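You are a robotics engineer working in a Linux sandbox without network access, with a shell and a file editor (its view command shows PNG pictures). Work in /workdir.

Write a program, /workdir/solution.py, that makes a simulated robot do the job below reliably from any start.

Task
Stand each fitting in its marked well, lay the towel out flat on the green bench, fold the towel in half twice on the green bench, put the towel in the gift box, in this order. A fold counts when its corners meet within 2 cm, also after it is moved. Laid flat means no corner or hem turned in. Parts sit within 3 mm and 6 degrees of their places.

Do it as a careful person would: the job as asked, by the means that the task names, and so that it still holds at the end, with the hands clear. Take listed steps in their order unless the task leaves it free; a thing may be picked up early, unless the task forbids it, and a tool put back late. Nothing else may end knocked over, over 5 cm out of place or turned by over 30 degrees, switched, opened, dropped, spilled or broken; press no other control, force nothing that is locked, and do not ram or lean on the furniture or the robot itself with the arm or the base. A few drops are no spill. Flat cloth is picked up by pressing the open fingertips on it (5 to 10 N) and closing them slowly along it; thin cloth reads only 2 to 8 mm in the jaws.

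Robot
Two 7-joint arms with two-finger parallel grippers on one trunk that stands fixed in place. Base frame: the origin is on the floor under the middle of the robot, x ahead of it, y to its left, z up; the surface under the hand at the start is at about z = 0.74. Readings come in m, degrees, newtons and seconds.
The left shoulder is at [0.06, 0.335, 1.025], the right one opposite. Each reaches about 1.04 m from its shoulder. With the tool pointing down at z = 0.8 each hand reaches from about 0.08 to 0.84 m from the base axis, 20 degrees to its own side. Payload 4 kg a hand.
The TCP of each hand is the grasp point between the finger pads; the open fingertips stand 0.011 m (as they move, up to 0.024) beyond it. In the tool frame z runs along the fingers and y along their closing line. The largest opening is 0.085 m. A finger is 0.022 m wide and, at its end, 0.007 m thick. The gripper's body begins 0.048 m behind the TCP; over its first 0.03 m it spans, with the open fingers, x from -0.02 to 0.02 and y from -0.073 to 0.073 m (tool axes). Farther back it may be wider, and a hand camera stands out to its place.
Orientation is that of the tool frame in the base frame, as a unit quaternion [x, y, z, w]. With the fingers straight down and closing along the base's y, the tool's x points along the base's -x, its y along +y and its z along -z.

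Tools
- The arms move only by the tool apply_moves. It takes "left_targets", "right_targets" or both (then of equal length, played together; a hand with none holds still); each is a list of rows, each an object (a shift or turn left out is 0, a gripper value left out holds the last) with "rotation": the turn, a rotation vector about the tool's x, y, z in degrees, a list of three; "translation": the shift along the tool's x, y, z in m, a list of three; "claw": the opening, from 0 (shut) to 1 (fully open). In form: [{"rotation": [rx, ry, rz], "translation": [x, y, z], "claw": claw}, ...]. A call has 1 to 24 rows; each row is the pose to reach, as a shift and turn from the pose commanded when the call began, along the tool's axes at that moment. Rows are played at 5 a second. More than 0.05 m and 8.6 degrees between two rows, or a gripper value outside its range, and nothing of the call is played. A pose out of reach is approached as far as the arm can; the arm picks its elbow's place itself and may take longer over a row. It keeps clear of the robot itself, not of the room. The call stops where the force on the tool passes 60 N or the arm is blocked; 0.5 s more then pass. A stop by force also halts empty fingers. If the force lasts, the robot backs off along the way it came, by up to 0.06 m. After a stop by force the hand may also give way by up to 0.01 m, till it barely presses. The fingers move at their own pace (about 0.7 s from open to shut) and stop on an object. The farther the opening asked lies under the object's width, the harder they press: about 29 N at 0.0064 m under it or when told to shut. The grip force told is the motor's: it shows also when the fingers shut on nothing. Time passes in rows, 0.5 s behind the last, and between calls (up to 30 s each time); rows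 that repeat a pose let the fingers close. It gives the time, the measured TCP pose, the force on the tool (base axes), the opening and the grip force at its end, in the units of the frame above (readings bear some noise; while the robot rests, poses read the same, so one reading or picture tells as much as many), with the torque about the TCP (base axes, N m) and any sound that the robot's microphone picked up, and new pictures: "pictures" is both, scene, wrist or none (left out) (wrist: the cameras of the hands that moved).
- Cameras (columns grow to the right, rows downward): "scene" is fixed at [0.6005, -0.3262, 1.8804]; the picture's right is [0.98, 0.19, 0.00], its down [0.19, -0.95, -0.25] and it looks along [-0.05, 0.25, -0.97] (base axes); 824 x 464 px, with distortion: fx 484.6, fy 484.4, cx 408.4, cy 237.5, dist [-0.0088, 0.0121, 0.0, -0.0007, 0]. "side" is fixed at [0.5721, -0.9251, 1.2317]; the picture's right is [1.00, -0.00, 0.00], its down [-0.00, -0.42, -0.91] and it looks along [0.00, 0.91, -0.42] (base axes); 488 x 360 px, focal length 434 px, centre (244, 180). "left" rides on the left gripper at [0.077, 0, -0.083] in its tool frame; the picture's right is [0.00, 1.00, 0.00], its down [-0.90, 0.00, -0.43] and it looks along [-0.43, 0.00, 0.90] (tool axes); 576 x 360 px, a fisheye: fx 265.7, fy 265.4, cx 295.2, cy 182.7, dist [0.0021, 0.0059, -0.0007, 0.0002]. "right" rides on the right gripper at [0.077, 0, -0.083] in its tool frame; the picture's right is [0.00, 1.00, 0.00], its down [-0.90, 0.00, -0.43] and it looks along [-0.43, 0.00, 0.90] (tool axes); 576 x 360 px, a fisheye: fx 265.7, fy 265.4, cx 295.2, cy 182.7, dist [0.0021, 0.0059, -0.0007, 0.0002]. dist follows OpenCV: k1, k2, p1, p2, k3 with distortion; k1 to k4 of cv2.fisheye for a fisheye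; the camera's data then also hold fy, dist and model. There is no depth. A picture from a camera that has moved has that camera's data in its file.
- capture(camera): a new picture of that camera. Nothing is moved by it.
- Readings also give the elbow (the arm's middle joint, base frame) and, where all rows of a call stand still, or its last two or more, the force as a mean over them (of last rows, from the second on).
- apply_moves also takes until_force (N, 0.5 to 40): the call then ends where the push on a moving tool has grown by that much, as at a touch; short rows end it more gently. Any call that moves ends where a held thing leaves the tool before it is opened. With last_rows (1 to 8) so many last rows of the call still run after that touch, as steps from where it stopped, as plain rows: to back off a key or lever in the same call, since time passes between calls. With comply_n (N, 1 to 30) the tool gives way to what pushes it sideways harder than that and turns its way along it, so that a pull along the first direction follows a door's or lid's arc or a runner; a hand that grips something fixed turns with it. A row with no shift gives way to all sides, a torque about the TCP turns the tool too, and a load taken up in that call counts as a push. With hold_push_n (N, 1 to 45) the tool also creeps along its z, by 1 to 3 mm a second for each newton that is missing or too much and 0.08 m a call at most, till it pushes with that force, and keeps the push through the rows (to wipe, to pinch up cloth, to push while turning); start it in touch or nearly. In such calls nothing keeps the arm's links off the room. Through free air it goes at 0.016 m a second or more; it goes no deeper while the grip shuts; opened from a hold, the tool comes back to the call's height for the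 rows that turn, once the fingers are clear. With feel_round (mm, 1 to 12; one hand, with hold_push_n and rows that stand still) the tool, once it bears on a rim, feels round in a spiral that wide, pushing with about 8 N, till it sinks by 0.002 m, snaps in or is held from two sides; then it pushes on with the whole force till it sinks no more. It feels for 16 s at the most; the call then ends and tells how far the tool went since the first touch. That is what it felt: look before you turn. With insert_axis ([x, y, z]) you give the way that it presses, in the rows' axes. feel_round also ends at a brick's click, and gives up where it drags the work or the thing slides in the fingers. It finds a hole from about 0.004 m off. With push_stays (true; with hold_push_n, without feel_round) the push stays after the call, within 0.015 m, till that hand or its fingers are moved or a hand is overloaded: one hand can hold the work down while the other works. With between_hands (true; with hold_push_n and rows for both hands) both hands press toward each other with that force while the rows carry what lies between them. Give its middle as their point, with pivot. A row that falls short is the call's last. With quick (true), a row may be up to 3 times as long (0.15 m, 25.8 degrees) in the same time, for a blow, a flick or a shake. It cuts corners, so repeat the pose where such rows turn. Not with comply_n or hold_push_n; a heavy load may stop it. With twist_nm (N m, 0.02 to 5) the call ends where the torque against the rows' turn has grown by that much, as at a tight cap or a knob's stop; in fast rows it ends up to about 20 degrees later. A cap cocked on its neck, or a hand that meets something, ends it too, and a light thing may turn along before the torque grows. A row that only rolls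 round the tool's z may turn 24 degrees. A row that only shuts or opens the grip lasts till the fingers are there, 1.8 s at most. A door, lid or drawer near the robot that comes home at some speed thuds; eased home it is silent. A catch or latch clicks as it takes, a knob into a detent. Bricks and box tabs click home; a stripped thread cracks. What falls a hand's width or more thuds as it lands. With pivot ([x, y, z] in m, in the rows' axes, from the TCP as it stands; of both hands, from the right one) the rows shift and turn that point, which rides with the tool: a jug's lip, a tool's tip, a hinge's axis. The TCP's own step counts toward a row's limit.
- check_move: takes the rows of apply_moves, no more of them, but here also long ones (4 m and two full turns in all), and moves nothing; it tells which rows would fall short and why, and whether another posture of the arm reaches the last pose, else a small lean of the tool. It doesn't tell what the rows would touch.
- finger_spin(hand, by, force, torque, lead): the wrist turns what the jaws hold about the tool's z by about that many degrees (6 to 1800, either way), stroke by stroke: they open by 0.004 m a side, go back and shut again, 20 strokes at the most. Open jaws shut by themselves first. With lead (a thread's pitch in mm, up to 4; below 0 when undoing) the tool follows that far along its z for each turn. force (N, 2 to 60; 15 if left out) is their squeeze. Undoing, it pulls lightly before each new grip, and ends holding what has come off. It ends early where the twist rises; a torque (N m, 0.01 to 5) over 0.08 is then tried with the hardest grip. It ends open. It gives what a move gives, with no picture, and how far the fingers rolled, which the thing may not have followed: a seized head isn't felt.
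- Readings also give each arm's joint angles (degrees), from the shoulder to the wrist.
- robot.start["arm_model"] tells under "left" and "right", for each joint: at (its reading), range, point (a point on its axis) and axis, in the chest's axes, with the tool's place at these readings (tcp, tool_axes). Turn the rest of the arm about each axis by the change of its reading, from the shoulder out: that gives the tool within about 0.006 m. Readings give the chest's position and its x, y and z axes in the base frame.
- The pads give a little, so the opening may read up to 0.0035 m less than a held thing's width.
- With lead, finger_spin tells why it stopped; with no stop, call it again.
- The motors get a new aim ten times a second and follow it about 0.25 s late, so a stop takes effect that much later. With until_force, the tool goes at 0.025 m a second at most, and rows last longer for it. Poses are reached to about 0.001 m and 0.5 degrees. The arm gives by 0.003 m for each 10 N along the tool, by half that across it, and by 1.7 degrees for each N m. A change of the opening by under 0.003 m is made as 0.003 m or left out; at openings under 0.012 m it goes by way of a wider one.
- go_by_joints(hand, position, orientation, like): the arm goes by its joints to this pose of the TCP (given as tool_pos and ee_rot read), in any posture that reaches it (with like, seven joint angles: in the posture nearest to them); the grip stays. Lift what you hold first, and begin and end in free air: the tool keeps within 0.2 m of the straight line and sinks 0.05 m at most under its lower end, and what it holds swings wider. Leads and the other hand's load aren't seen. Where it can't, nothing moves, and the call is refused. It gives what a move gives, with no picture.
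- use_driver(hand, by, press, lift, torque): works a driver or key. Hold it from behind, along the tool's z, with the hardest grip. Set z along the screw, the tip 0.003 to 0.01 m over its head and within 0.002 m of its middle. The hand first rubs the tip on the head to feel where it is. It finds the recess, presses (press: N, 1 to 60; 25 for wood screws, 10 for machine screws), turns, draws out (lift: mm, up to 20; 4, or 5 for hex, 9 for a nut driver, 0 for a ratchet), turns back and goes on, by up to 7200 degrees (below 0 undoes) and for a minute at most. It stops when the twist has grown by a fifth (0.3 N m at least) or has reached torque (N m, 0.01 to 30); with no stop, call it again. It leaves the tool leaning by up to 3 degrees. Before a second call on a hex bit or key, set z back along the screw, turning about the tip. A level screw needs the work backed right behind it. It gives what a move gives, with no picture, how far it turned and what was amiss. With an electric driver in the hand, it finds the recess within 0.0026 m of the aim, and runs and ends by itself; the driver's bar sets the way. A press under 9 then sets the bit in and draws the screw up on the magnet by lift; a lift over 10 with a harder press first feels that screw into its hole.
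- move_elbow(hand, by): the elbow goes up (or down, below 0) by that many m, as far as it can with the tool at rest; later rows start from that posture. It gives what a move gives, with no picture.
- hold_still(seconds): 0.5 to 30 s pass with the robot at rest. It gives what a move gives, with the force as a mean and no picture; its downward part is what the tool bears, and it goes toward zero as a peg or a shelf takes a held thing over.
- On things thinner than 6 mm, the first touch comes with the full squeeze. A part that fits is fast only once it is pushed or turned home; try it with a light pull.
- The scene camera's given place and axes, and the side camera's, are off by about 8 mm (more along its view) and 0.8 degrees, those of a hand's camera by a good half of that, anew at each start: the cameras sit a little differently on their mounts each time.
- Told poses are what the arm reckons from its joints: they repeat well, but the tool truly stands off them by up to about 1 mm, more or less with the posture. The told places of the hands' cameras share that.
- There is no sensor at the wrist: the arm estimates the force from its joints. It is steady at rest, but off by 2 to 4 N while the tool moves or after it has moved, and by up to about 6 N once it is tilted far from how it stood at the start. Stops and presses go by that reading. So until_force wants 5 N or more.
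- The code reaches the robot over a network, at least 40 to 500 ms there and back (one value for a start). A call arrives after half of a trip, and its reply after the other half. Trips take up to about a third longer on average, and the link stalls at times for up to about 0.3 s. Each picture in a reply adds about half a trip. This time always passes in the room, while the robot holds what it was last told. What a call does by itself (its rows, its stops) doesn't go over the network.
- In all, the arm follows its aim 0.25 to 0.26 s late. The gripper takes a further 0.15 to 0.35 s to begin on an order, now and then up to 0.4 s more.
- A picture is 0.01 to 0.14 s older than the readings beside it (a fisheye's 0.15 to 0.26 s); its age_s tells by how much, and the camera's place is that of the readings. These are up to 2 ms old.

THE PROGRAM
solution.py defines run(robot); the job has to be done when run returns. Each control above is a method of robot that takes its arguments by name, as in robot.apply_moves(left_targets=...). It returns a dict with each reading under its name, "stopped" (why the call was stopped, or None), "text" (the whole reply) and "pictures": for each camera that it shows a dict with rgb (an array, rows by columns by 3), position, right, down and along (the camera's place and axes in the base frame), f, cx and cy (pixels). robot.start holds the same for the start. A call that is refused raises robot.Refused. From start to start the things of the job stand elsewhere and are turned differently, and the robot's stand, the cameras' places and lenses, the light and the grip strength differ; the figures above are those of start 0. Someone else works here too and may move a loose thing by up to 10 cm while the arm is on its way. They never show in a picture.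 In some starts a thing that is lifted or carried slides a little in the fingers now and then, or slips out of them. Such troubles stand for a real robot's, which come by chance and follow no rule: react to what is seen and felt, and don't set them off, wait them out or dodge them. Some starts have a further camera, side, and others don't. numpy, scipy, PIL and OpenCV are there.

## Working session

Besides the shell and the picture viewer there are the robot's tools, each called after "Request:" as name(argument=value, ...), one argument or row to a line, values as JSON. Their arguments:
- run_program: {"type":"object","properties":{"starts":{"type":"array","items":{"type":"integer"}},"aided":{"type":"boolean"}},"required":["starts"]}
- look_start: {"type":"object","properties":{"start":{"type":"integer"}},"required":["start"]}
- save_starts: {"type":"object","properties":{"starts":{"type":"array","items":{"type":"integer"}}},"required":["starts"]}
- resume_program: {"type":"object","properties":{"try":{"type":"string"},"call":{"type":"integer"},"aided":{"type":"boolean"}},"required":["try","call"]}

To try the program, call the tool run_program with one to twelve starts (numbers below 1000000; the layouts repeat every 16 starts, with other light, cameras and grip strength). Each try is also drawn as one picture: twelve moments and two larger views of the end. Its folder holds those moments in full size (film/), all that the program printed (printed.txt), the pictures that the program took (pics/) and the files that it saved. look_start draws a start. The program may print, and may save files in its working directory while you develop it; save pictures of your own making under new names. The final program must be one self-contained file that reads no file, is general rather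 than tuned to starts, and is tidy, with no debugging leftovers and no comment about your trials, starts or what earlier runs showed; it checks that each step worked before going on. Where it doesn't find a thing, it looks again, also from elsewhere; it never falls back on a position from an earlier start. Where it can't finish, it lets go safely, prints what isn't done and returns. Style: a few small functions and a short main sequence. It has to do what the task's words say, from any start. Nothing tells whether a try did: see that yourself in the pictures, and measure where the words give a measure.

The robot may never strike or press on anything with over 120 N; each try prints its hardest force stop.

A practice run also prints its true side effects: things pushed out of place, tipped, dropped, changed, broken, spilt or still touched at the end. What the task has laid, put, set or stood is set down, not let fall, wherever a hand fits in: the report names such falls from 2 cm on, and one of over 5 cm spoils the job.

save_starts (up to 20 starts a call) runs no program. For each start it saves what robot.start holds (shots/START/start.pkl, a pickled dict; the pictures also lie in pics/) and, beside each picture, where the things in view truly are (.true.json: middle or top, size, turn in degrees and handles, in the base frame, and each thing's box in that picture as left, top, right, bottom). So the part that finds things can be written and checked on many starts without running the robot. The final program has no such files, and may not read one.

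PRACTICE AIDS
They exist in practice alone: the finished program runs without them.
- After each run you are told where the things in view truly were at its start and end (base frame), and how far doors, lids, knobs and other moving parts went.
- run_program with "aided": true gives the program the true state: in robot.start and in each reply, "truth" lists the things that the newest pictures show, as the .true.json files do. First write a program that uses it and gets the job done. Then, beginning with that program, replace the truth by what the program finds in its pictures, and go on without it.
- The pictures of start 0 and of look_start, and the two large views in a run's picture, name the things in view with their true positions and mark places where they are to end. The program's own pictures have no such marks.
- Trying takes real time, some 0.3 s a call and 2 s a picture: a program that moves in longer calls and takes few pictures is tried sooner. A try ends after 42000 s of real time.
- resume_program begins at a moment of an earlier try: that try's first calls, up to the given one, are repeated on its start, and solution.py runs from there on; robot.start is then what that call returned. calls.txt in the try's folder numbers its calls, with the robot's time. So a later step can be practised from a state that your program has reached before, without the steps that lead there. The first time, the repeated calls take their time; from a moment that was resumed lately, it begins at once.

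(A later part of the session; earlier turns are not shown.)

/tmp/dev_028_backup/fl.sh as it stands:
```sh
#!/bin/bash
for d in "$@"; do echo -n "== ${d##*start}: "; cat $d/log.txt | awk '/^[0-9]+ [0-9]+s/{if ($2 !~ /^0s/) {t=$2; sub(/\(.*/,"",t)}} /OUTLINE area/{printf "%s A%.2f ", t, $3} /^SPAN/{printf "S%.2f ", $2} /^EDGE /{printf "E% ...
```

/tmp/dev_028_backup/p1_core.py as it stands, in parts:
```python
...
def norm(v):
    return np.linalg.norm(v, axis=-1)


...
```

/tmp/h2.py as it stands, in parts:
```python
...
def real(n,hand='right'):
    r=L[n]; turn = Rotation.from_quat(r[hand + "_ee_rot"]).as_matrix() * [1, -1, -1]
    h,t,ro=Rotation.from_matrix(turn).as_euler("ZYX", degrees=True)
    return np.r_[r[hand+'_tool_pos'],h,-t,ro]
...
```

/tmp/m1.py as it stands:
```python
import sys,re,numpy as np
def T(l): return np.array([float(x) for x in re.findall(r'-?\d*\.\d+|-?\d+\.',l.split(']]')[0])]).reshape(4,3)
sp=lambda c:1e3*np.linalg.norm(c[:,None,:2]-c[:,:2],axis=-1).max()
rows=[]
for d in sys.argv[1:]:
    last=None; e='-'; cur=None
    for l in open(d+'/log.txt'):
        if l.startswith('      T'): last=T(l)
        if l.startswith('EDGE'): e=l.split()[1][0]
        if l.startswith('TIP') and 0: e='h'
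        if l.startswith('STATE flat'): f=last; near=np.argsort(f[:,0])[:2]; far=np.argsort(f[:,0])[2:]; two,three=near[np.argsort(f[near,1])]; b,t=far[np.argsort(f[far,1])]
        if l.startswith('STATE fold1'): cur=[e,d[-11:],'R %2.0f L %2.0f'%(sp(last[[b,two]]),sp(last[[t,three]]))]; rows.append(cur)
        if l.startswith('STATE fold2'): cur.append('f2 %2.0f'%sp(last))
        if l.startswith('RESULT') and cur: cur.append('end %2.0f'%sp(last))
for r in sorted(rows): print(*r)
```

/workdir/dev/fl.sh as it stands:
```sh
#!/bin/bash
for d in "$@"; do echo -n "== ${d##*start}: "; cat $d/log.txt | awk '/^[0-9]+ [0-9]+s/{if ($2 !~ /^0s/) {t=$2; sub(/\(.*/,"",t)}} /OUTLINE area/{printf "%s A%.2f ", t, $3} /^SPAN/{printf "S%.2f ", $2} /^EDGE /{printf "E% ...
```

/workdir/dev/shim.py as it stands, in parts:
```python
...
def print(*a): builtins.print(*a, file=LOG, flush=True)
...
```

```bash
cd /workdir; bash dev/fl.sh runs/029_start* 2>&1; python3 /tmp/m1.py runs/029_start*
```

```text
== 86: [the plug didn't get into its] [that isn't the plug] <fit 134> 316s A0.20 tip S0.27 S0.34 S0.38 489s A0.51 tip S0.42 S0.37 619s A0.56 EF(0.39) c c 687s A0.99 <flat 299> 742s A0.51 <fold1 326> 794s A0.27 <fold2 348> 856s A0.28 881s A0.27 RESULT True 885s
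== 87: [that isn't the plug] [that isn't the plug] [that isn't the plug] <fit 115> 238s A0.20 tip S0.45 312s A0.53 EF(0.36) c [the pinch took no cloth] 341s A0.54 tip S0.45 424s A0.60 EF(0.36) c c 484s A0.89 ET(0.39) c c 545s A0.98 <flat 257> 594s A0.50 RESULT False 610s A0.50 tip S0.33 S0.32 S0.35 768s A0.43 ET(0.37) tip c 836s A0.54 tip S0.25 S0.34 S0.38 1008s A0.59 EF(0.38) c tip 1068s A0.91 ET(0.37) c c 1129s A1.00 <flat 531> 1177s A0.51 RESULT False 1191s A0.51 tip S0.32 S0.33 S0.32 S0.32 1390s A0.52 tip S0.38 S0.40 1515s A0.56 1518s
== 88: [the hook didn't get into its] <fit 123> 288s A0.22 tip S0.44 375s A0.49 EF(0.34) c [the pinch took no cloth] 405s A0.49 tip S0.44 503s A0.59 EF(0.36) c c 574s A0.92 ET(0.39) c c [the pinch took no cloth] 625s A0.96 ET(0.37) c c 697s A0.99 <flat 294> 747s A0.50 <fold1 321> 796s A0.27 <fold2 342> 862s A0.28 888s A0.28 RESULT True 893s
== 89: <fit 103> 197s A0.19 tip S0.24 S0.38 S0.37 [the towel left a hand] 367s A0.23 tip S0.24 S0.31 S0.31 S0.34 549s A0.52 tip [the pinch took no cloth] 576s A0.52 tip S0.39 S0.39 680s A0.57 EF(0.38) c tip 740s A0.97 <flat 403> 783s A0.50 RESULT False 795s A0.50 tip S0.32 S0.41 942s A0.51 tip S0.44 S0.41 1049s A0.49 EF(0.36) c c 1110s A0.57 tip S0.40 S0.33 S0.31 [the hanging corner wasn't ca] 1315s A0.19 tip S0.35 S0.38 1422s A0.49 EF(0.36) c c 1489s A0.99 EF(0.39) c c 1549s A0.99 <flat 823> 1596s A0.52 <fold1 850> 1643s A0.27 <fold2 872> 1697s A0.27 1717s A0.26 RESULT True 1722s
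== 90: <fit 110> 218s A0.23 tip S0.15 S0.27 S0.36 S0.37 424s A0.58 EF(0.37) c tip 489s A0.88 ET(0.39) c c 550s A0.98 <flat 277> 603s A0.50 <fold1 305> 651s A0.27 RESULT False 671s A0.27 tip S0.16 S0.41 816s A0.57 EF(0.38) c c 877s A0.97 ET(0.36) c c 937s A0.98 <flat 462> 990s A0.51 RESULT False 1004s A0.51 tip S0.32 S0.31 [the hanging corner wasn't ca] 1187s A0.24 tip S0.28 S0.36 1296s A0.35 tip S0.39 S0.36 1405s A0.56 tip S0.32 S0.39 1528s A0.41 1530s
== 91: [that isn't the plug] [that isn't the plug] [that isn't the plug] [that isn't the plug] <fit 121> 250s A0.22 tip S0.45 324s A0.48 EF(0.35) c tip 384s A0.89 ET(0.39) c c 442s A0.98 <flat 216> 486s A0.49 RESULT False 502s A0.49 tip S0.32 S0.36 614s A0.48 EF(0.39) tip c 682s A0.65 tip S0.42 769s A0.57 EF(0.40) c tip 829s A0.95 ET(0.39) c c 891s A0.99 <flat 419> 938s A0.51 <fold1 449> 985s A0.27 RESULT False 991s A0.27 tip [the hanging corner wasn't ca] 1078s A0.15 tip [the hanging corner wasn't ca] 1164s A0.18 tip [the hanging corner wasn't ca] 1245s A0.20 tip S0.23 S0.32 S0.37 1409s A0.57 EF(0.39) tip c [a move would leave an arm no] 1456s A0.58 tip S0.42 1538s A0.40 1541s
== 92: <fit 97> 191s A0.19 tip S0.24 S0.38 S0.42 346s A0.55 EF(0.39) c tip 413s A0.93 EF(0.39) c tip 477s A0.91 EF(0.38) c tip 549s A0.92 EF(0.39) c tip 613s A0.91 EF(0.39) c tip 688s A0.93 EF(0.39) c tip 754s A0.91 EF(0.38) c tip 822s A0.92 tip S0.39 S0.35 946s A0.56 EF(0.38) tip c 1009s A0.90 ET(0.39) c c [the pinch took no cloth] 1056s A0.94 ET(0.38) c c 1117s A0.99 <flat 523> 1160s A0.50 RESULT False 1175s A0.50 tip S0.34 S0.39 1299s A0.33 tip S0.44 S0.39 1407s A0.60 EF(0.37) c tip 1469s A0.88 ET(0.39) c c 1531s A0.96 1534s
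== 93: <fit 98> 180s A0.19 tip S0.25 S0.24 S0.39 S0.41 356s A0.48 EF(0.36) c tip 418s A0.51 tip S0.30 S0.41 525s A0.35 tip S0.40 S0.40 626s A0.56 EF(0.40) tip c 692s A0.62 tip S0.36 S0.37 798s A0.59 EF(0.39) c tip 856s A0.97 <flat 443> 898s A0.50 <fold1 471> 941s A0.27 <fold2 493> 989s A0.28 1007s A0.27 RESULT True 1010s
== 94: [that isn't the plug] [that isn't the plug] <fit 113> 245s A0.20 tip S0.20 S0.31 S0.39 429s A0.56 tip S0.30 [the hanging corner wasn't ca] 586s A0.22 tip S0.26 S0.37 S0.36 753s A0.56 EF(0.34) c c 815s A0.47 tip S0.35 S0.35 926s A0.59 EF(0.38) c tip 988s A0.91 ET(0.39) c c 1053s A0.98 <flat 506> 1103s A0.50 RESULT False 1117s A0.50 tip S0.33 S0.31 S0.31 [the towel left a hand] 1300s A0.21 1317s A0.22 1359s A0.30 tip S0.39 S0.41 1485s A0.64 EF(0.39) c c 1551s A0.86 1554s
== 95: [the plug wasn't picked up] [that isn't the plug] <fit 114> 242s A0.20 tip S0.24 S0.42 392s A0.42 EF(0.37) c tip 455s A0.87 ET(0.28) c c 520s A0.86 EF(0.33) c c 580s A0.94 ET(0.34) c c 642s A0.94 EF(0.39) c c 708s A0.99 <flat 324> 763s A0.51 <fold1 355> 808s A0.27 <fold2 377> 865s A0.27 885s A0.27 RESULT True 892s
== 96: [the hook wasn't picked up] <fit 103> 188s A0.19 tip S0.25 S0.22 S0.22 S0.33 382s A0.33 tip S0.44 S0.38 494s A0.30 tip S0.42 S0.37 603s A0.49 EF(0.36) c tip 661s A0.72 tip S0.40 S0.31 S0.34 S0.39 831s A0.56 EF(0.36) tip c 891s A0.50 tip [the hanging corner wasn't ca] 984s A0.20 tip S0.20 S0.39 S0.38 1133s A0.44 EF(0.35) c tip 1192s A0.84 ET(0.39) c c 1252s A0.99 EF(0.39) c c 1316s A1.00 <flat 691> 1361s A0.50 <fold1 719> 1403s A0.26 <fold2 741> 1456s A0.27 1474s A0.26 RESULT True 1480s
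== 97: [the plug didn't get into its] [that isn't the plug] [that isn't the plug] [the hook didn't get into its] <fit 166> 366s A0.19 tip S0.20 S0.25 S0.36 S0.37 558s A0.42 tip S0.43 S0.37 677s A0.42 EF(0.34) c tip 736s A0.80 ET(0.30) c c 797s A0.88 EF(0.39) c c 863s A1.00 <flat 406> 913s A0.50 <fold1 433> 959s A0.27 <fold2 454> 1017s A0.26 1038s A0.26 RESULT True 1042s
F 029_start86 R 13 L 12 f2 13 end 23
F 029_start89 R  4 L 10 f2 14 end  8
F 029_start93 R  2 L 11 f2 15 end 15
F 029_start95 R  6 L 11 f2 17 end 12
F 029_start96 R  3 L 15 f2  8 end 14
F 029_start97 R  9 L 13 f2 13 end 11
T 029_start88 R  8 L 10 f2 14 end 16
T 029_start90 R 15 L 11 end 17 end 392
T 029_start91 R  8 L 12 end  8
```

```bash
cd /workdir; cat > /tmp/n1.py <<'E'
import sys,re,numpy as np
def T(l): return np.array([float(x) for x in re.findall(r'-?\d*\.\d+|-?\d+\.',l.split(']]')[0])]).reshape(4,3)
sp=lambda c:1e3*np.linalg.norm(c[:,None,:2]-c[:,:2],axis=-1).max()
for d in sys.argv[1:]:
    print(d[-11:])
    for l in open(d+'/log.txt'):
        if l.startswith('      T'): last=T(l)
        if l.startswith('OUTLINE'): ol=l[8:75]
        if l.startswith('STATE flat'): f=last; near=np.argsort(f[:,0])[:2]; far=np.argsort(f[:,0])[2:]; two,three=near[np.argsort(f[near,1])]; b,t=far[np.argsort(f[far,1])]; print('  flat')
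        if l.startswith('MISHAP') and 'hem' in l: print('    ',l.strip())
        if l.startswith('CHECK 1'): g=last; print('    f1 R %2.0f L %2.0f'%(sp(last[[b,two]]),sp(last[[t,three]])),' over r %3.0f l %3.0f  out r %3.0f l %3.0f'%((g[two,0]-g[b,0])*1e3,(g[three,0]-g[t,0])*1e3,-(g[two,1]-g[b,1])*1e3,(g[three,1]-g[t,1])*1e3),ol[ol.index('size'):ol.index('size')+22],end=' ')
        if l.startswith(('CHECK 2','LAID','RESULT True')):
            c=last[[b,two,three,t]]*1e3; lat,ln=(c[:,0],-c[:,1]) if l[0]=='C' else (-c[:,1],-c[:,0])
            print('    %-6s lat %s  len %s  z %s max %2.0f'%(l[:7].strip(),' '.join('%3.0f'%v for v in lat[1:]-lat[0]),' '.join('%3.0f'%v for v in ln[1:]-ln[0]),' '.join('%2.0f'%v for v in c[:,2]-c[:,2].min()),sp(last)),ol[ol.index('size'):ol.index('size')+22],end=' ' if l[0]=='C' else '\n')
        if l.startswith('GAP '): p=l.split(); print('| gap',p[2],p[3],'w',p[7],end=' ')
        if l.startswith('GAPNEAR'): print('near',l.split()[1],end=' ')
        if l.startswith('FOLDED'): print(l.split()[2])
E
python3 /tmp/n1.py runs/029_start*
```

```text
029_start86
  flat
    f1 R 13 L 12  over r -11 l   3  out r   7 l -12 size [0.1356 0.402 ] [ | gap 1 12.5 w 136.6 near 14.3 | gap -1 13.6 w 134.8 near 13.6 True
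    CHECK 2 lat -11  -3  -2  len   6   6  -3  z  0  3  9 21 max 13 size [0.1437 0.2022] [ | gap -1 6.7 w 137.7 near 7.3 True
    LAID   lat -16  -2   6  len  16  17   1  z  0  1  7 19 max 27 size [0.1408 0.2084] [
    RESULT lat -16  -3   5  len   9   9   0  z  0  0  7 26 max 23 size [0.1424 0.1999] [
029_start87
  flat
    f1 R 11 L 24  over r   8 l  16  out r  -7 l -18 size [0.1398 0.3901] [ | gap 1 23.3 w 140.5 near 24.8 False
  flat
    f1 R 14 L 16  over r   7 l  10  out r -12 l -13 size [0.1365 0.3915] [ | gap 1 18.4 w 140.5 near 17.0 False
029_start88
  flat
    f1 R  8 L 10  over r   8 l   6  out r  -0 l  -8 size [0.1352 0.3945] [ | gap 1 13.5 w 138.7 near 12.7 | gap -1 2.0 w 138.0 near 2.0 True
    CHECK 2 lat   9   4   2  len   0  13   2  z  0  5 13 19 max 14 size [0.1472 0.198 ] [ | gap -1 9.2 w 139.7 near 9.5 True
    LAID   lat   2   9  13  len   2  12  -5  z  0  5 10 15 max 17 size [0.1462 0.2072] [
    RESULT lat   3   9  15  len   3   7  -5  z  0  5 10 14 max 16 size [0.1488 0.2003] [
029_start89
  flat
    f1 R  2 L 26  over r   1 l   1  out r   2 l -26 size [0.1357 0.3949] [ | gap 1 26.7 w 135.8 near 28.2 False
  flat
    f1 R  4 L 10  over r   3 l   4  out r   3 l  -9 size [0.1377 0.4004] [ | gap 1 11.7 w 136.2 near 13.0 | gap -1 2.2 w 138.1 near 1.4 True
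    CHECK 2 lat   3  -2  -5  len   3   3  -8  z  0  7 13 25 max 14 size [0.1419 0.2011] [ | gap -1 10.3 w 138.4 near 11.4 True
    LAID   lat   3  -1   3  len  15  13   2  z  0  0 10 24 max 15 size [0.1421 0.2033] [
    RESULT lat   3  -2   1  len   7   7   1  z  0  0  9 36 max  8 size [0.1456 0.1926] [
029_start90
  flat
    f1 R 15 L 11  over r  14 l  10  out r  -6 l  -5 size [0.1388 0.3896] [ | gap 1 15.8 w 140.6 near 3.2 | gap -1 3.6 w 136.5 near 1.4 True
    CHECK 2 lat  13   6  -3  len  -6   9   0  z  0  5 14 19 max 17 size [0.1407 0.2011] [ | gap -1 18.4 w 139.3 near 17.9 False
  flat
    f1 R  4 L 19  over r   4 l  12  out r  -1 l -15 size [0.1394 0.3916] [ | gap 1 21.3 w 136.8 near 20.5 False
029_start91
  flat
    f1 R  9 L 19  over r   1 l   7  out r  -9 l -18 size [0.1346 0.3888] [ | gap 1 20.1 w 138.0 near 19.7 False
  flat
    f1 R  8 L 12  over r   6 l   3  out r  -5 l -12 size [0.1376 0.3913] [ | gap 1 14.3 w 141.1 near 11.7 | gap -1 8.9 w 136.3 near 11.2 True
    CHECK 2 lat   7   6   7  len  -4   0  -4  z  0  4 10 20 max  8 size [0.1455 0.1961] [ False
029_start92
  flat
    f1 R  1 L 19  over r   1 l  11  out r  -0 l -15 size [0.135  0.3943] [ | gap 1 19.1 w 140.3 near 22.6 False
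029_start93
  flat
    f1 R  2 L 11  over r   2 l   5  out r  -0 l -10 size [0.1354 0.3944] [ | gap 1 12.0 w 138.8 near 12.0 | gap -1 3.0 w 135.1 near 2.2 True
    CHECK 2 lat   3  -4  -8  len   1  13  -1  z  0  5 12 19 max 15 size [0.1389 0.2053] [ | gap -1 11.4 w 140.3 near 13.0 True
    LAID   lat  -3  -2  -4  len   9  18   8  z  0  4 10 16 max 18 size [0.1439 0.2066] [
    RESULT lat  -3  -3  -2  len   9  15   5  z  0  4  9 19 max 15 size [0.1463 0.1948] [
029_start94
  flat
    f1 R  9 L 21  over r   3 l   9  out r  -8 l -19 size [0.1348 0.3897] [ | gap 1 22.8 w 140.6 near 20.2 False
029_start95
  flat
    f1 R  6 L 11  over r  -3 l   8  out r   5 l  -7 size [0.1365 0.3975] [ | gap 1 12.8 w 139.6 near 12.2 | gap -1 3.6 w 136.5 near 3.0 True
    CHECK 2 lat  -3  -1  -7  len   5   4 -12  z  0  6 13 19 max 17 size [0.141  0.2011] [ | gap -1 15.5 w 139.5 near 16.3 True
    LAID   lat  -8  -2  -2  len  14  17   4  z  0  5 11 19 max 17 size [0.1426 0.2042] [
    RESULT lat  -6  -2  -2  len  10  10   2  z  0  1  7 23 max 12 size [0.1448 0.1989] [
029_start96
  flat
    f1 R  3 L 15  over r   0 l   6  out r   3 l -14 size [0.1349 0.3956] [ | gap 1 16.1 w 136.5 near 14.8 | gap -1 1.4 w 138.0 near 1.4 True
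    CHECK 2 lat   0  -3  -6  len   3   7   2  z  0  6 10 20 max  8 size [0.1428 0.1969] [ | gap -1 6.4 w 137.8 near 7.2 True
    LAID   lat  -3  -2   1  len  14  14  11  z  0  4 10 15 max 14 size [0.1433 0.2012] [
    RESULT lat  -3  -2   2  len  14  14  10  z  0  4 10 16 max 14 size [0.1485 0.1856] [
029_start97
  flat
    f1 R  9 L 13  over r   8 l   5  out r  -5 l -12 size [0.1351 0.3949] [ | gap 1 12.5 w 136.7 near 12.5 | gap -1 11.4 w 136.7 near 3.2 True
    CHECK 2 lat   8   8   5  len  -5  -4 -12  z  0  8 14 22 max 13 size [0.1455 0.1984] [ | gap -1 6.1 w 139.5 near 7.0 True
    LAID   lat   3   9  11  len   3   7  -4  z  0  6 12 18 max 12 size [0.14 0.2 ] [([0.
    RESULT lat   4   8  11  len   3   3  -3  z  0  6 12 20 max 11 size [0.1437 0.1922] [
```

```bash
cd /workdir; for d in runs/029_start*; do echo -n "$d "; stat -c '%y' $d/log.txt $d/film.png $(ls $d/v/*.png | head -1) | cut -c12-19 | tr '\n' ' '; grep -E '^[0-9]+ [0-9]+s' $d/log.txt | tail -1 | cut -d' ' -f1,2; done; ls runs/029_start86; cat runs/029_start86/printed.txt | tail; tail -3 runs/029_start86/calls.txt
```

```text
runs/029_start86 21:13:07 00:00:00 19:17:29 385 885s(7)
runs/029_start87 23:04:16 00:00:00 19:16:24 714 1518s(5)
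runs/029_start88 21:07:20 00:00:00 19:17:29 381 893s(7)
runs/029_start89 00:11:18 00:00:00 19:17:24 911 1722s(6)
runs/029_start90 23:33:36 00:00:00 19:16:25 745 1530s(5)
runs/029_start91 23:35:08 00:00:00 19:16:24 755 1541s(5)
runs/029_start92 23:27:21 00:00:00 19:16:22 719 1534s(6)
runs/029_start93 21:49:19 00:00:00 19:17:22 530 1010s(6)
runs/029_start94 23:54:20 00:00:00 19:17:32 739 1554s(6)
runs/029_start95 21:18:51 00:00:00 19:16:20 416 892s(9)
runs/029_start96 23:28:44 00:00:00 19:17:25 780 1480s(6)
runs/029_start97 21:34:46 00:00:00 19:16:22 492 1042s(6)
calls.txt
film
film.png
fit.pkl
flat.pkl
fold1.pkl
fold2.pkl
log.pkl
log.txt
pics
printed.txt
solution.py
v
383 882.1 s capture
384 882.9 s capture
385 885.1 s apply_moves
```

```bash
cd /workdir; cat > /tmp/n2.py <<'E'
import sys,re,collections
rob=collections.Counter(); real=collections.Counter(); n=collections.Counter()
for d in sys.argv[1:]:
    t0=0; st='fit'
    for l in open(d+'/log.txt'):
        if l.startswith('STATE'): st='towel'
        m=re.match(r'(\d+) (\d+)s\((\d+)\) (\S*)',l)
        if m:
            t=int(m[2]); k=(st,m[4]) if st!='fit' else (st,'')
            if t==0: k=(st,'capture'); t=t0
            rob[k]+=t-t0; real[k]+=int(m[3]); n[k]+=1; t0=t
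R=sum(real.values()); print(sum(rob.values()),R)
for k,v in real.most_common(32): print('%-50s n %4d robot %5d real %6d (%.1f%%) ratio %.1f'%(k,n[k],rob[k],v,100*v/R,v/max(rob[k],1)))
E
python3 /tmp/n2.py runs/029_start*
```

```text
15601 147297
('towel', 'carry<lay')                             n  292 robot  1283 real  17829 (12.1%) ratio 13.9
('towel', 'find_lowest<take_lowest')               n  700 robot  1049 real  14505 (9.8%) ratio 13.8
('towel', 'pinch<pinch_tip')                       n  338 robot   972 real  10630 (7.2%) ratio 10.9
('towel', 'take_lowest<spread_heap')               n  273 robot   753 real  10334 (7.0%) ratio 13.7
('towel', 'look<find_lowest')                      n  700 robot   666 real  10145 (6.9%) ratio 15.2
('fit', '')                                        n 1385 robot  2815 real   9955 (6.8%) ratio 3.5
('towel', 'carry<hang')                            n  176 robot   645 real   9562 (6.5%) ratio 14.8
('towel', 'pinch<pinch_corner')                    n  344 robot   755 real   7780 (5.3%) ratio 10.3
('towel', 'go_by_joints<make_room')                n  226 robot   404 real   5772 (3.9%) ratio 14.3
('towel', 'travel<take_lowest')                    n  124 robot   373 real   5123 (3.5%) ratio 13.7
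('towel', 'carry<hand_over')                       n   71 robot   270 real   4849 (3.3%) ratio 18.0
('towel', 'unpinch<spread_by_edge')                n  158 robot   423 real   4691 (3.2%) ratio 11.1
('towel', 'travel<pinch')                          n  218 robot   805 real   4364 (3.0%) ratio 5.4
('towel', 'hand_over<spread_heap')                 n  142 robot   270 real   3929 (2.7%) ratio 14.6
('towel', 'pinch<scoop')                           n  160 robot   386 real   3539 (2.4%) ratio 9.2
('towel', 'carry<spread_heap')                     n   46 robot   222 real   3392 (2.3%) ratio 15.3
('towel', 'travel<look_at')                        n  467 robot  1085 real   2809 (1.9%) ratio 2.6
('towel', 'carry<fold_over')                       n   50 robot   178 real   2249 (1.5%) ratio 12.6
('towel', 'carry<take_lowest')                     n   46 robot   119 real   2086 (1.4%) ratio 17.5
('towel', 'travel<park')                           n  164 robot   621 real   2069 (1.4%) ratio 3.3
('towel', 'capture')                               n  485 robot     0 real   1921 (1.3%) ratio 1921.0
('towel', 'look<look_at')                          n  467 robot   466 real   1852 (1.3%) ratio 4.0
('towel', 'go_by_joints<set_posture')              n  110 robot   300 real   1110 (0.8%) ratio 3.7
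('towel', 'lift<unpinch')                          n   79 robot   101 real    899 (0.6%) ratio 8.9
('towel', 'lift<release')                          n   82 robot   115 real    898 (0.6%) ratio 7.8
('towel', 'release<spread_heap')                   n   45 robot   102 real    849 (0.6%) ratio 8.3
('towel', 'set_down<recover')                      n   16 robot    45 real    664 (0.5%) ratio 14.8
('towel', 'fold_over<fold_lengthwise')             n   32 robot    75 real    643 (0.4%) ratio 8.6
('towel', 'square_up<settle_in_box')               n   21 robot    50 real    527 (0.4%) ratio 10.5
('towel', 'fold_over<fold_across')                 n   18 robot    42 real    367 (0.2%) ratio 8.7
('towel', 'release<spread_by_edge')                n   25 robot    41 real    348 (0.2%) ratio 8.5
('towel', 'recover<lay_flat')                      n   18 robot    33 real    274 (0.2%) ratio 8.3
```

```bash
cd /workdir; grep -rIl "14:07" . 2>/dev/null | head; for s in 91 96 94; do echo == $s; grep -n "hanging corner wasn" runs/029_start$s/log.txt | head -3; done; awk '/RESULT False/{n++} n==2' runs/029_start91/log.txt | grep -v "^      T" | cut -c1-150 | head -60
```

```text
== 91
809:MISHAP the hanging corner wasn't caught
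901:MISHAP the hanging corner wasn't caught
997:MISHAP the hanging corner wasn't caught
== 96
891:MISHAP the hanging corner wasn't caught
== 94
444:MISHAP the hanging corner wasn't caught
RESULT False
467 987s(5) travel<look_at L 0.4328 0.2524 1.0517 h-13 t25 r-0 w85.3 F1,0,-0  
468 988s(4) look<look_at L 0.4322 0.2530 1.0522 h-12 t25 r-0 w85.3 F2,0,-0  PIC
469 990s(4) travel<look_at L 0.3072 0.2566 1.0514 h-17 t25 r0 w85.3 F1,2,-2  
470 991s(3) look<look_at L 0.3077 0.2564 1.0514 h-17 t25 r0 w85.3 F1,2,-1  PIC
OUTLINE area 0.269 c [0.5995 0.1355] ang 1 size [0.1455 0.1967] [([0.555, 0.032], 108, 0), ([0.678, 0.044], 90, 1), ([0.672, 0.232], 76, 0), ([0.524, 
471 0s(3) _scene<survey_towel  PIC
TIP [0.5244 0.235 ]
472 995s(9) travel<pinch L 0.5427 0.2136 0.8730 h-47 t0 r-0 w70.3 F1,0,-0  
473 997s(6) go_by_joints<set_posture L 0.5438 0.2150 0.8732 h-46 t0 r0 w70.3 F0,2,-2  
474 999s(4) pinch<pinch_tip L 0.5432 0.2145 0.7977 h-46 t-0 r0 w70.3 F1,0,-2  
475 1001s(18) pinch<pinch_tip L 0.5446 0.2141 0.7650 h-46 t0 r-0 w70.8 F-2,1,1 !10 (left hand): the force on the tool changed by as much as  
476 1011s(140) pinch<pinch_tip L 0.5487 0.2124 0.7710 h-47 t-0 r0 w11.5 F-1,4,9  
477 1011s(20) pinch<pinch_tip L 0.5469 0.2108 0.7743 h-47 t-0 r-0 w11.5 F0,0,-1  
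478 1017s(106) carry<hang L 0.6362 0.0244 1.3807 h-30 t56 r1 w10.7 F-1,2,-2  
479 1018s(25) carry<hang L 0.6432 0.0116 1.4020 h-29 t60 r0 w10.7 F-0,0,-2  
480 1023s(91) travel<take_lowest R 0.6692 -0.1323 1.0020 h75 t75 r-0 w85.3 F-0,2,4  
481 1024s(19) find_lowest<take_lowest R 0.6700 -0.1338 1.0019 h74 t75 r-0 w85.3 F-1,2,4  
482 1025s(21) look<find_lowest R 0.6698 -0.1336 1.0019 h74 t75 r0 w85.3 F-1,2,4  PIC
483 1026s(28) find_lowest<take_lowest R 0.5820 -0.1088 1.0325 h75 t75 r-1 w85.3 F1,3,3  
484 1027s(19) look<find_lowest R 0.5826 -0.1088 1.0318 h75 t75 r-0 w85.3 F1,2,3  PIC
485 1030s(54) carry<take_lowest L 0.6430 0.0119 1.3218 h-29 t60 r0 w10.7 F-2,2,-1  
486 1031s(31) find_lowest<take_lowest R 0.6698 -0.1332 1.0023 h75 t75 r-0 w85.3 F-0,4,4  
487 1032s(21) look<find_lowest R 0.6695 -0.1332 1.0027 h75 t75 r-0 w85.3 F-0,4,4  PIC
488 1033s(30) find_lowest<take_lowest R 0.5828 -0.1089 1.0326 h73 t75 r1 w85.3 F2,2,4  
489 1034s(19) look<find_lowest R 0.5828 -0.1089 1.0324 h73 t75 r1 w85.3 F0,1,4  PIC
490 1037s(47) carry<take_lowest L 0.6427 0.0115 1.2415 h-29 t60 r0 w10.7 F-2,2,-1  
491 1038s(24) find_lowest<take_lowest R 0.6689 -0.1324 1.0016 h73 t75 r1 w85.3 F-1,2,5  
492 1039s(21) look<find_lowest R 0.6698 -0.1335 1.0023 h75 t75 r-0 w85.3 F-1,2,4  PIC
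493 1040s(30) find_lowest<take_lowest R 0.5819 -0.1084 1.0316 h74 t75 r-0 w85.3 F0,2,6  
494 1041s(18) look<find_lowest R 0.5822 -0.1083 1.0318 h74 t75 r0 w85.3 F0,2,5  PIC
495 1044s(42) carry<take_lowest L 0.6430 0.0117 1.1614 h-29 t60 r0 w10.7 F-0,1,-1  
496 1045s(27) find_lowest<take_lowest R 0.6701 -0.1332 1.0013 h74 t75 r1 w85.3 F-0,3,3  
497 1046s(19) look<find_lowest R 0.6697 -0.1333 1.0017 h74 t75 r0 w85.3 F-0,3,3  PIC
498 1048s(32) find_lowest<take_lowest R 0.5823 -0.1090 1.0326 h75 t75 r-0 w85.3 F0,3,4  
499 1048s(19) look<find_lowest R 0.5826 -0.1089 1.0322 h74 t75 r0 w85.3 F1,2,4  PIC
500 1050s(37) find_lowest<take_lowest R 0.6697 -0.1328 1.0021 h74 t75 r0 w85.3 F1,2,3  
501 1051s(22) look<find_lowest R 0.6694 -0.1329 1.0025 h74 t75 r0 w85.3 F0,2,3  PIC
502 1052s(33) find_lowest<take_lowest R 0.5823 -0.1089 1.0315 h74 t75 r-0 w85.3 F1,4,4  
503 1053s(22) look<find_lowest R 0.5828 -0.1087 1.0314 h74 t75 r-0 w85.3 F1,3,4  PIC
504 1054s(29) find_lowest<take_lowest R 0.6692 -0.1325 1.0024 h74 t75 r0 w85.3 F0,4,5  
505 1055s(20) look<find_lowest R 0.6694 -0.1329 1.0026 h74 t75 r0 w85.3 F-0,4,4  PIC
506 1057s(29) find_lowest<take_lowest R 0.5827 -0.1090 1.0320 h74 t75 r-0 w85.3 F1,2,5  
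507 1058s(21) look<find_lowest R 0.5834 -0.1089 1.0318 h74 t75 r-0 w85.3 F1,3,5  PIC
MISHAP the hanging corner wasn't caught
508 0s(7) snap<lay_flat  PIC
509 0s(6) snap<lay_flat  PIC
510 1059s(21) recover<lay_flat R 0.5834 -0.1089 1.0318 h74 t75 r-0 w85.3 F1,3,6  
511 1060s(18) lift<recover R 0.5834 -0.1089 1.0318 h74 t75 r-0 w85.3 F1,3,5  
512 1064s(100) travel<park R 0.4152 -0.3603 1.0727 h-0 t10 r-0 w85.3 F-0,1,1  
513 1067s(57) set_down<recover L 0.4865 0.2408 1.2224 h-12 t10 r-0 w10.5 F0,2,-2  
514 1070s(57) set_down<recover L 0.4898 0.2416 0.8036 h-13 t0 r0 w10.5 F0,3,-1  
515 1071s(26) release<recover L 0.4902 0.2413 0.8029 h-12 t0 r0 w40.3 F1,2,-1  
516 1073s(14) lift<release L 0.4904 0.2416 0.8938 h-12 t0 r0 w40.3 F0,0,-2  
517 1074s(12) travel<look_at L 0.4325 0.2525 1.0513 h-12 t25 r-0 w85.3 F0,1,-2  
518 1075s(4) look<look_at L 0.4329 0.2523 1.0517 h-12 t25 r-0 w85.3 F1,1,-3  PIC
519 1077s(5) travel<look_at L 0.3076 0.2581 1.0514 h-17 t25 r0 w85.3 F0,2,-1  
520 1078s(3) look<look_at L 0.3078 0.2580 1.0512 h-17 t25 r0 w85.3 F0,2,-1  PIC
OUTLINE area 0.153 c [0.5324 0.223 ] ang -51 size [0.1056 0.1608] [([0.485, 0.145], 110, 0), ([0.531, 0.295], 131, 0), ([0.462, 0.245], 117, 0), ([0.4
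521 0s(3) _scene<survey_towel  PIC
```

```bash
cd /workdir; cat /tmp/k4.py; grep -E "^OUTLINE|^EDGE|^TIP" runs/029_start92/log.txt | cut -c1-260 | sed -n 3,26p
```

```text
exec(open('/tmp/k1.py').read())
# strip of outlines per run with true corners and chosen grasps
rows=[]
for d in sys.argv[1:]:
    S=pickle.load(open(d+'/fit.pkl','rb')); last=None; pics=[]; ims=[]; on=False; pend=None
    def flush():
        global pend
        if pend is None: return
        fs,c,marks,txt=pend; v=views(fs[:1],S)[0]; mid=Site(S['bench'],S['box']).middle
        g=Grid(mid-(0.24,0.3),mid+(0.24,0.3),0.0022); im=up(v.colours(g.xy,0.745)).copy()
        def px(p): i=(np.array(p[:2])-g.low)/g.cell; return int(im.shape[1]-1-i[1]),int(im.shape[0]-1-i[0])
        for k,p in enumerate(c): cv2.putText(im,str(k),(px(p)[0]-4,px(p)[1]+4),0,.45,(255,0,0),1)
        for p in marks: cv2.circle(im,px(p),8,(0,0,255),1)
        cv2.putText(im,d[-2:]+' '+txt,(3,13),0,.45,(0,0,0)); ims.append(im[:218,:272]); pend=None
    for l in open(d+'/log.txt'):
        if l.startswith('STATE fit'): on=True
        if l.startswith('STATE flat'): break
        if l.startswith('      T'):
            last=T(l)
        if not on: continue
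        m=re.match(r'(\d+) .* look<look_at (.)',l)
        if m: pics.append('%s/v/%03d_%s.png'%(d,int(m[1]),{'L':'left','R':'right'}[m[2]]))
        if l.startswith('OUTLINE area'): flush(); pend=[pics,last,[],l.split()[2][:4]]; pics=[]
        if pend:
            if l.startswith('EDGE'): pend[3]+=' E'+l.split()[1][0]
            if l.startswith('TIP'): pend[2].append([float(x) for x in re.findall(r'-?\d+\.\d*',l)[:2]]); pend[3]+=' tip'
            if l.startswith('CORNER'): pend[2].append([float(x) for x in re.findall(r'-?\d+\.\d*',l)[:2]]); pend[3]+=' c'
            if l.startswith('SPAN'): pend[3]+=' %.0f'%(100*float(l.split()[1]))
    flush(); rows+=ims[1:]
while len(rows)%7: rows.append(rows[0]*0)
cv2.imwrite('/tmp/a.png',np.vstack([np.hstack(rows[i:i+7]) for i in range(0,len(rows),7)]))
OUTLINE area 0.550 c [0.5153 0.1757] ang 0 size [0.1818 0.3373] [([0.422, 0.083], 93, 1), ([0.623, -0.055], 27, 0), ([0.625, 0.377], 49, 0), ([0.38, 0.248], 92, 1)]
EDGE False 0.3884573758081125
TIP [ 0.6227 -0.0554]
OUTLINE area 0.930 c [0.4695 0.1985] ang -2 size [0.2719 0.3802] [([0.325, 0.007], 69, 0), ([0.606, 0.385], 96, 1), ([0.34, 0.392], 92, 1)]
EDGE False 0.3852190164195142
TIP [0.3247 0.0075]
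OUTLINE area 0.906 c [0.4726 0.2041] ang -0 size [0.2692 0.3712] [([0.334, 0.004], 31, 0), ([0.604, 0.389], 93, 1), ([0.337, 0.389], 95, 1)]
EDGE False 0.38472126703302595
TIP [0.3342 0.004 ]
OUTLINE area 0.921 c [0.4752 0.2052] ang 1 size [0.2708 0.3735] [([0.342, 0.002], 34, 0), ([0.603, 0.395], 94, 1), ([0.337, 0.39], 95, 1)]
EDGE False 0.38788085586814974
TIP [0.3421 0.0022]
OUTLINE area 0.909 c [0.4725 0.2038] ang -1 size [0.2694 0.3702] [([0.333, 0.005], 28, 0), ([0.604, 0.388], 96, 1), ([0.338, 0.39], 94, 1)]
EDGE False 0.38592046673965896
TIP [0.3329 0.0046]
OUTLINE area 0.933 c [0.4732 0.1975] ang -2 size [0.2699 0.3784] [([0.331, 0.003], 59, 0), ([0.606, 0.385], 94, 1), ([0.34, 0.39], 91, 1)]
EDGE False 0.38770807613780006
TIP [0.331  0.0025]
OUTLINE area 0.910 c [0.4722 0.2023] ang -1 size [0.2685 0.3708] [([0.333, 0.003], 29, 0), ([0.605, 0.386], 94, 1), ([0.338, 0.387], 97, 1)]
EDGE False 0.38446941569396564
TIP [0.3327 0.0026]
OUTLINE area 0.923 c [0.4743 0.2023] ang -0 size [0.2696 0.3748] [([0.337, 0.0], 32, 0), ([0.605, 0.39], 92, 1), ([0.337, 0.387], 98, 1)]
TIP [0.3369 0.3869]
OUTLINE area 0.565 c [0.5246 0.1839] ang 4 size [0.177  0.3419] [([0.442, 0.054], 90, 1), ([0.602, -0.037], 94, 1), ([0.641, -0.01], 117, 0), ([0.612, 0.398], 57, 0), ([0.388, 0.286], 92, 1)]
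```

```bash
cd /workdir; sed -i "s/        if l.startswith('STATE flat'): break/        pass/" /tmp/k4.py; python3 /tmp/k4.py runs/029_start9[2] runs/029_start87 runs/029_start90; cp /tmp/a.png /tmp/b.png
cat > /tmp/n3.py <<'E'
import cv2,numpy as np,glob,sys
sets=[('91',[489,494,499,503]),]
import re
for s in ('91','96','94','90','89'):
    L=open('/workdir/runs/029_start%s/log.txt'%s).read().splitlines()
    for i,l in enumerate(L):
        if 'hanging corner wasn' in l:
            ps=[int(x.split()[0]) for x in L[max(0,i-70):i] if 'look<find_lowest' in x][-2:]
            sets.append((s,ps))
ims=[]
for s,ps in sets[1:]:
    for p in ps:
        f=glob.glob('/workdir/runs/029_start%s/v/%03d_*.png'%(s,p))[0]; im=cv2.resize(cv2.imread(f),None,fx=.7,fy=.7); cv2.putText(im,s+' '+f[-13:],(5,15),0,.5,(0,0,255)); ims.append(im)
while len(ims)%4: ims.append(ims[0]*0)
cv2.imwrite('/tmp/a.png',np.vstack([np.hstack(ims[i:i+4]) for i in range(0,len(ims),4)]))
E
python3 /tmp/n3.py
```

```text
(no output)
```

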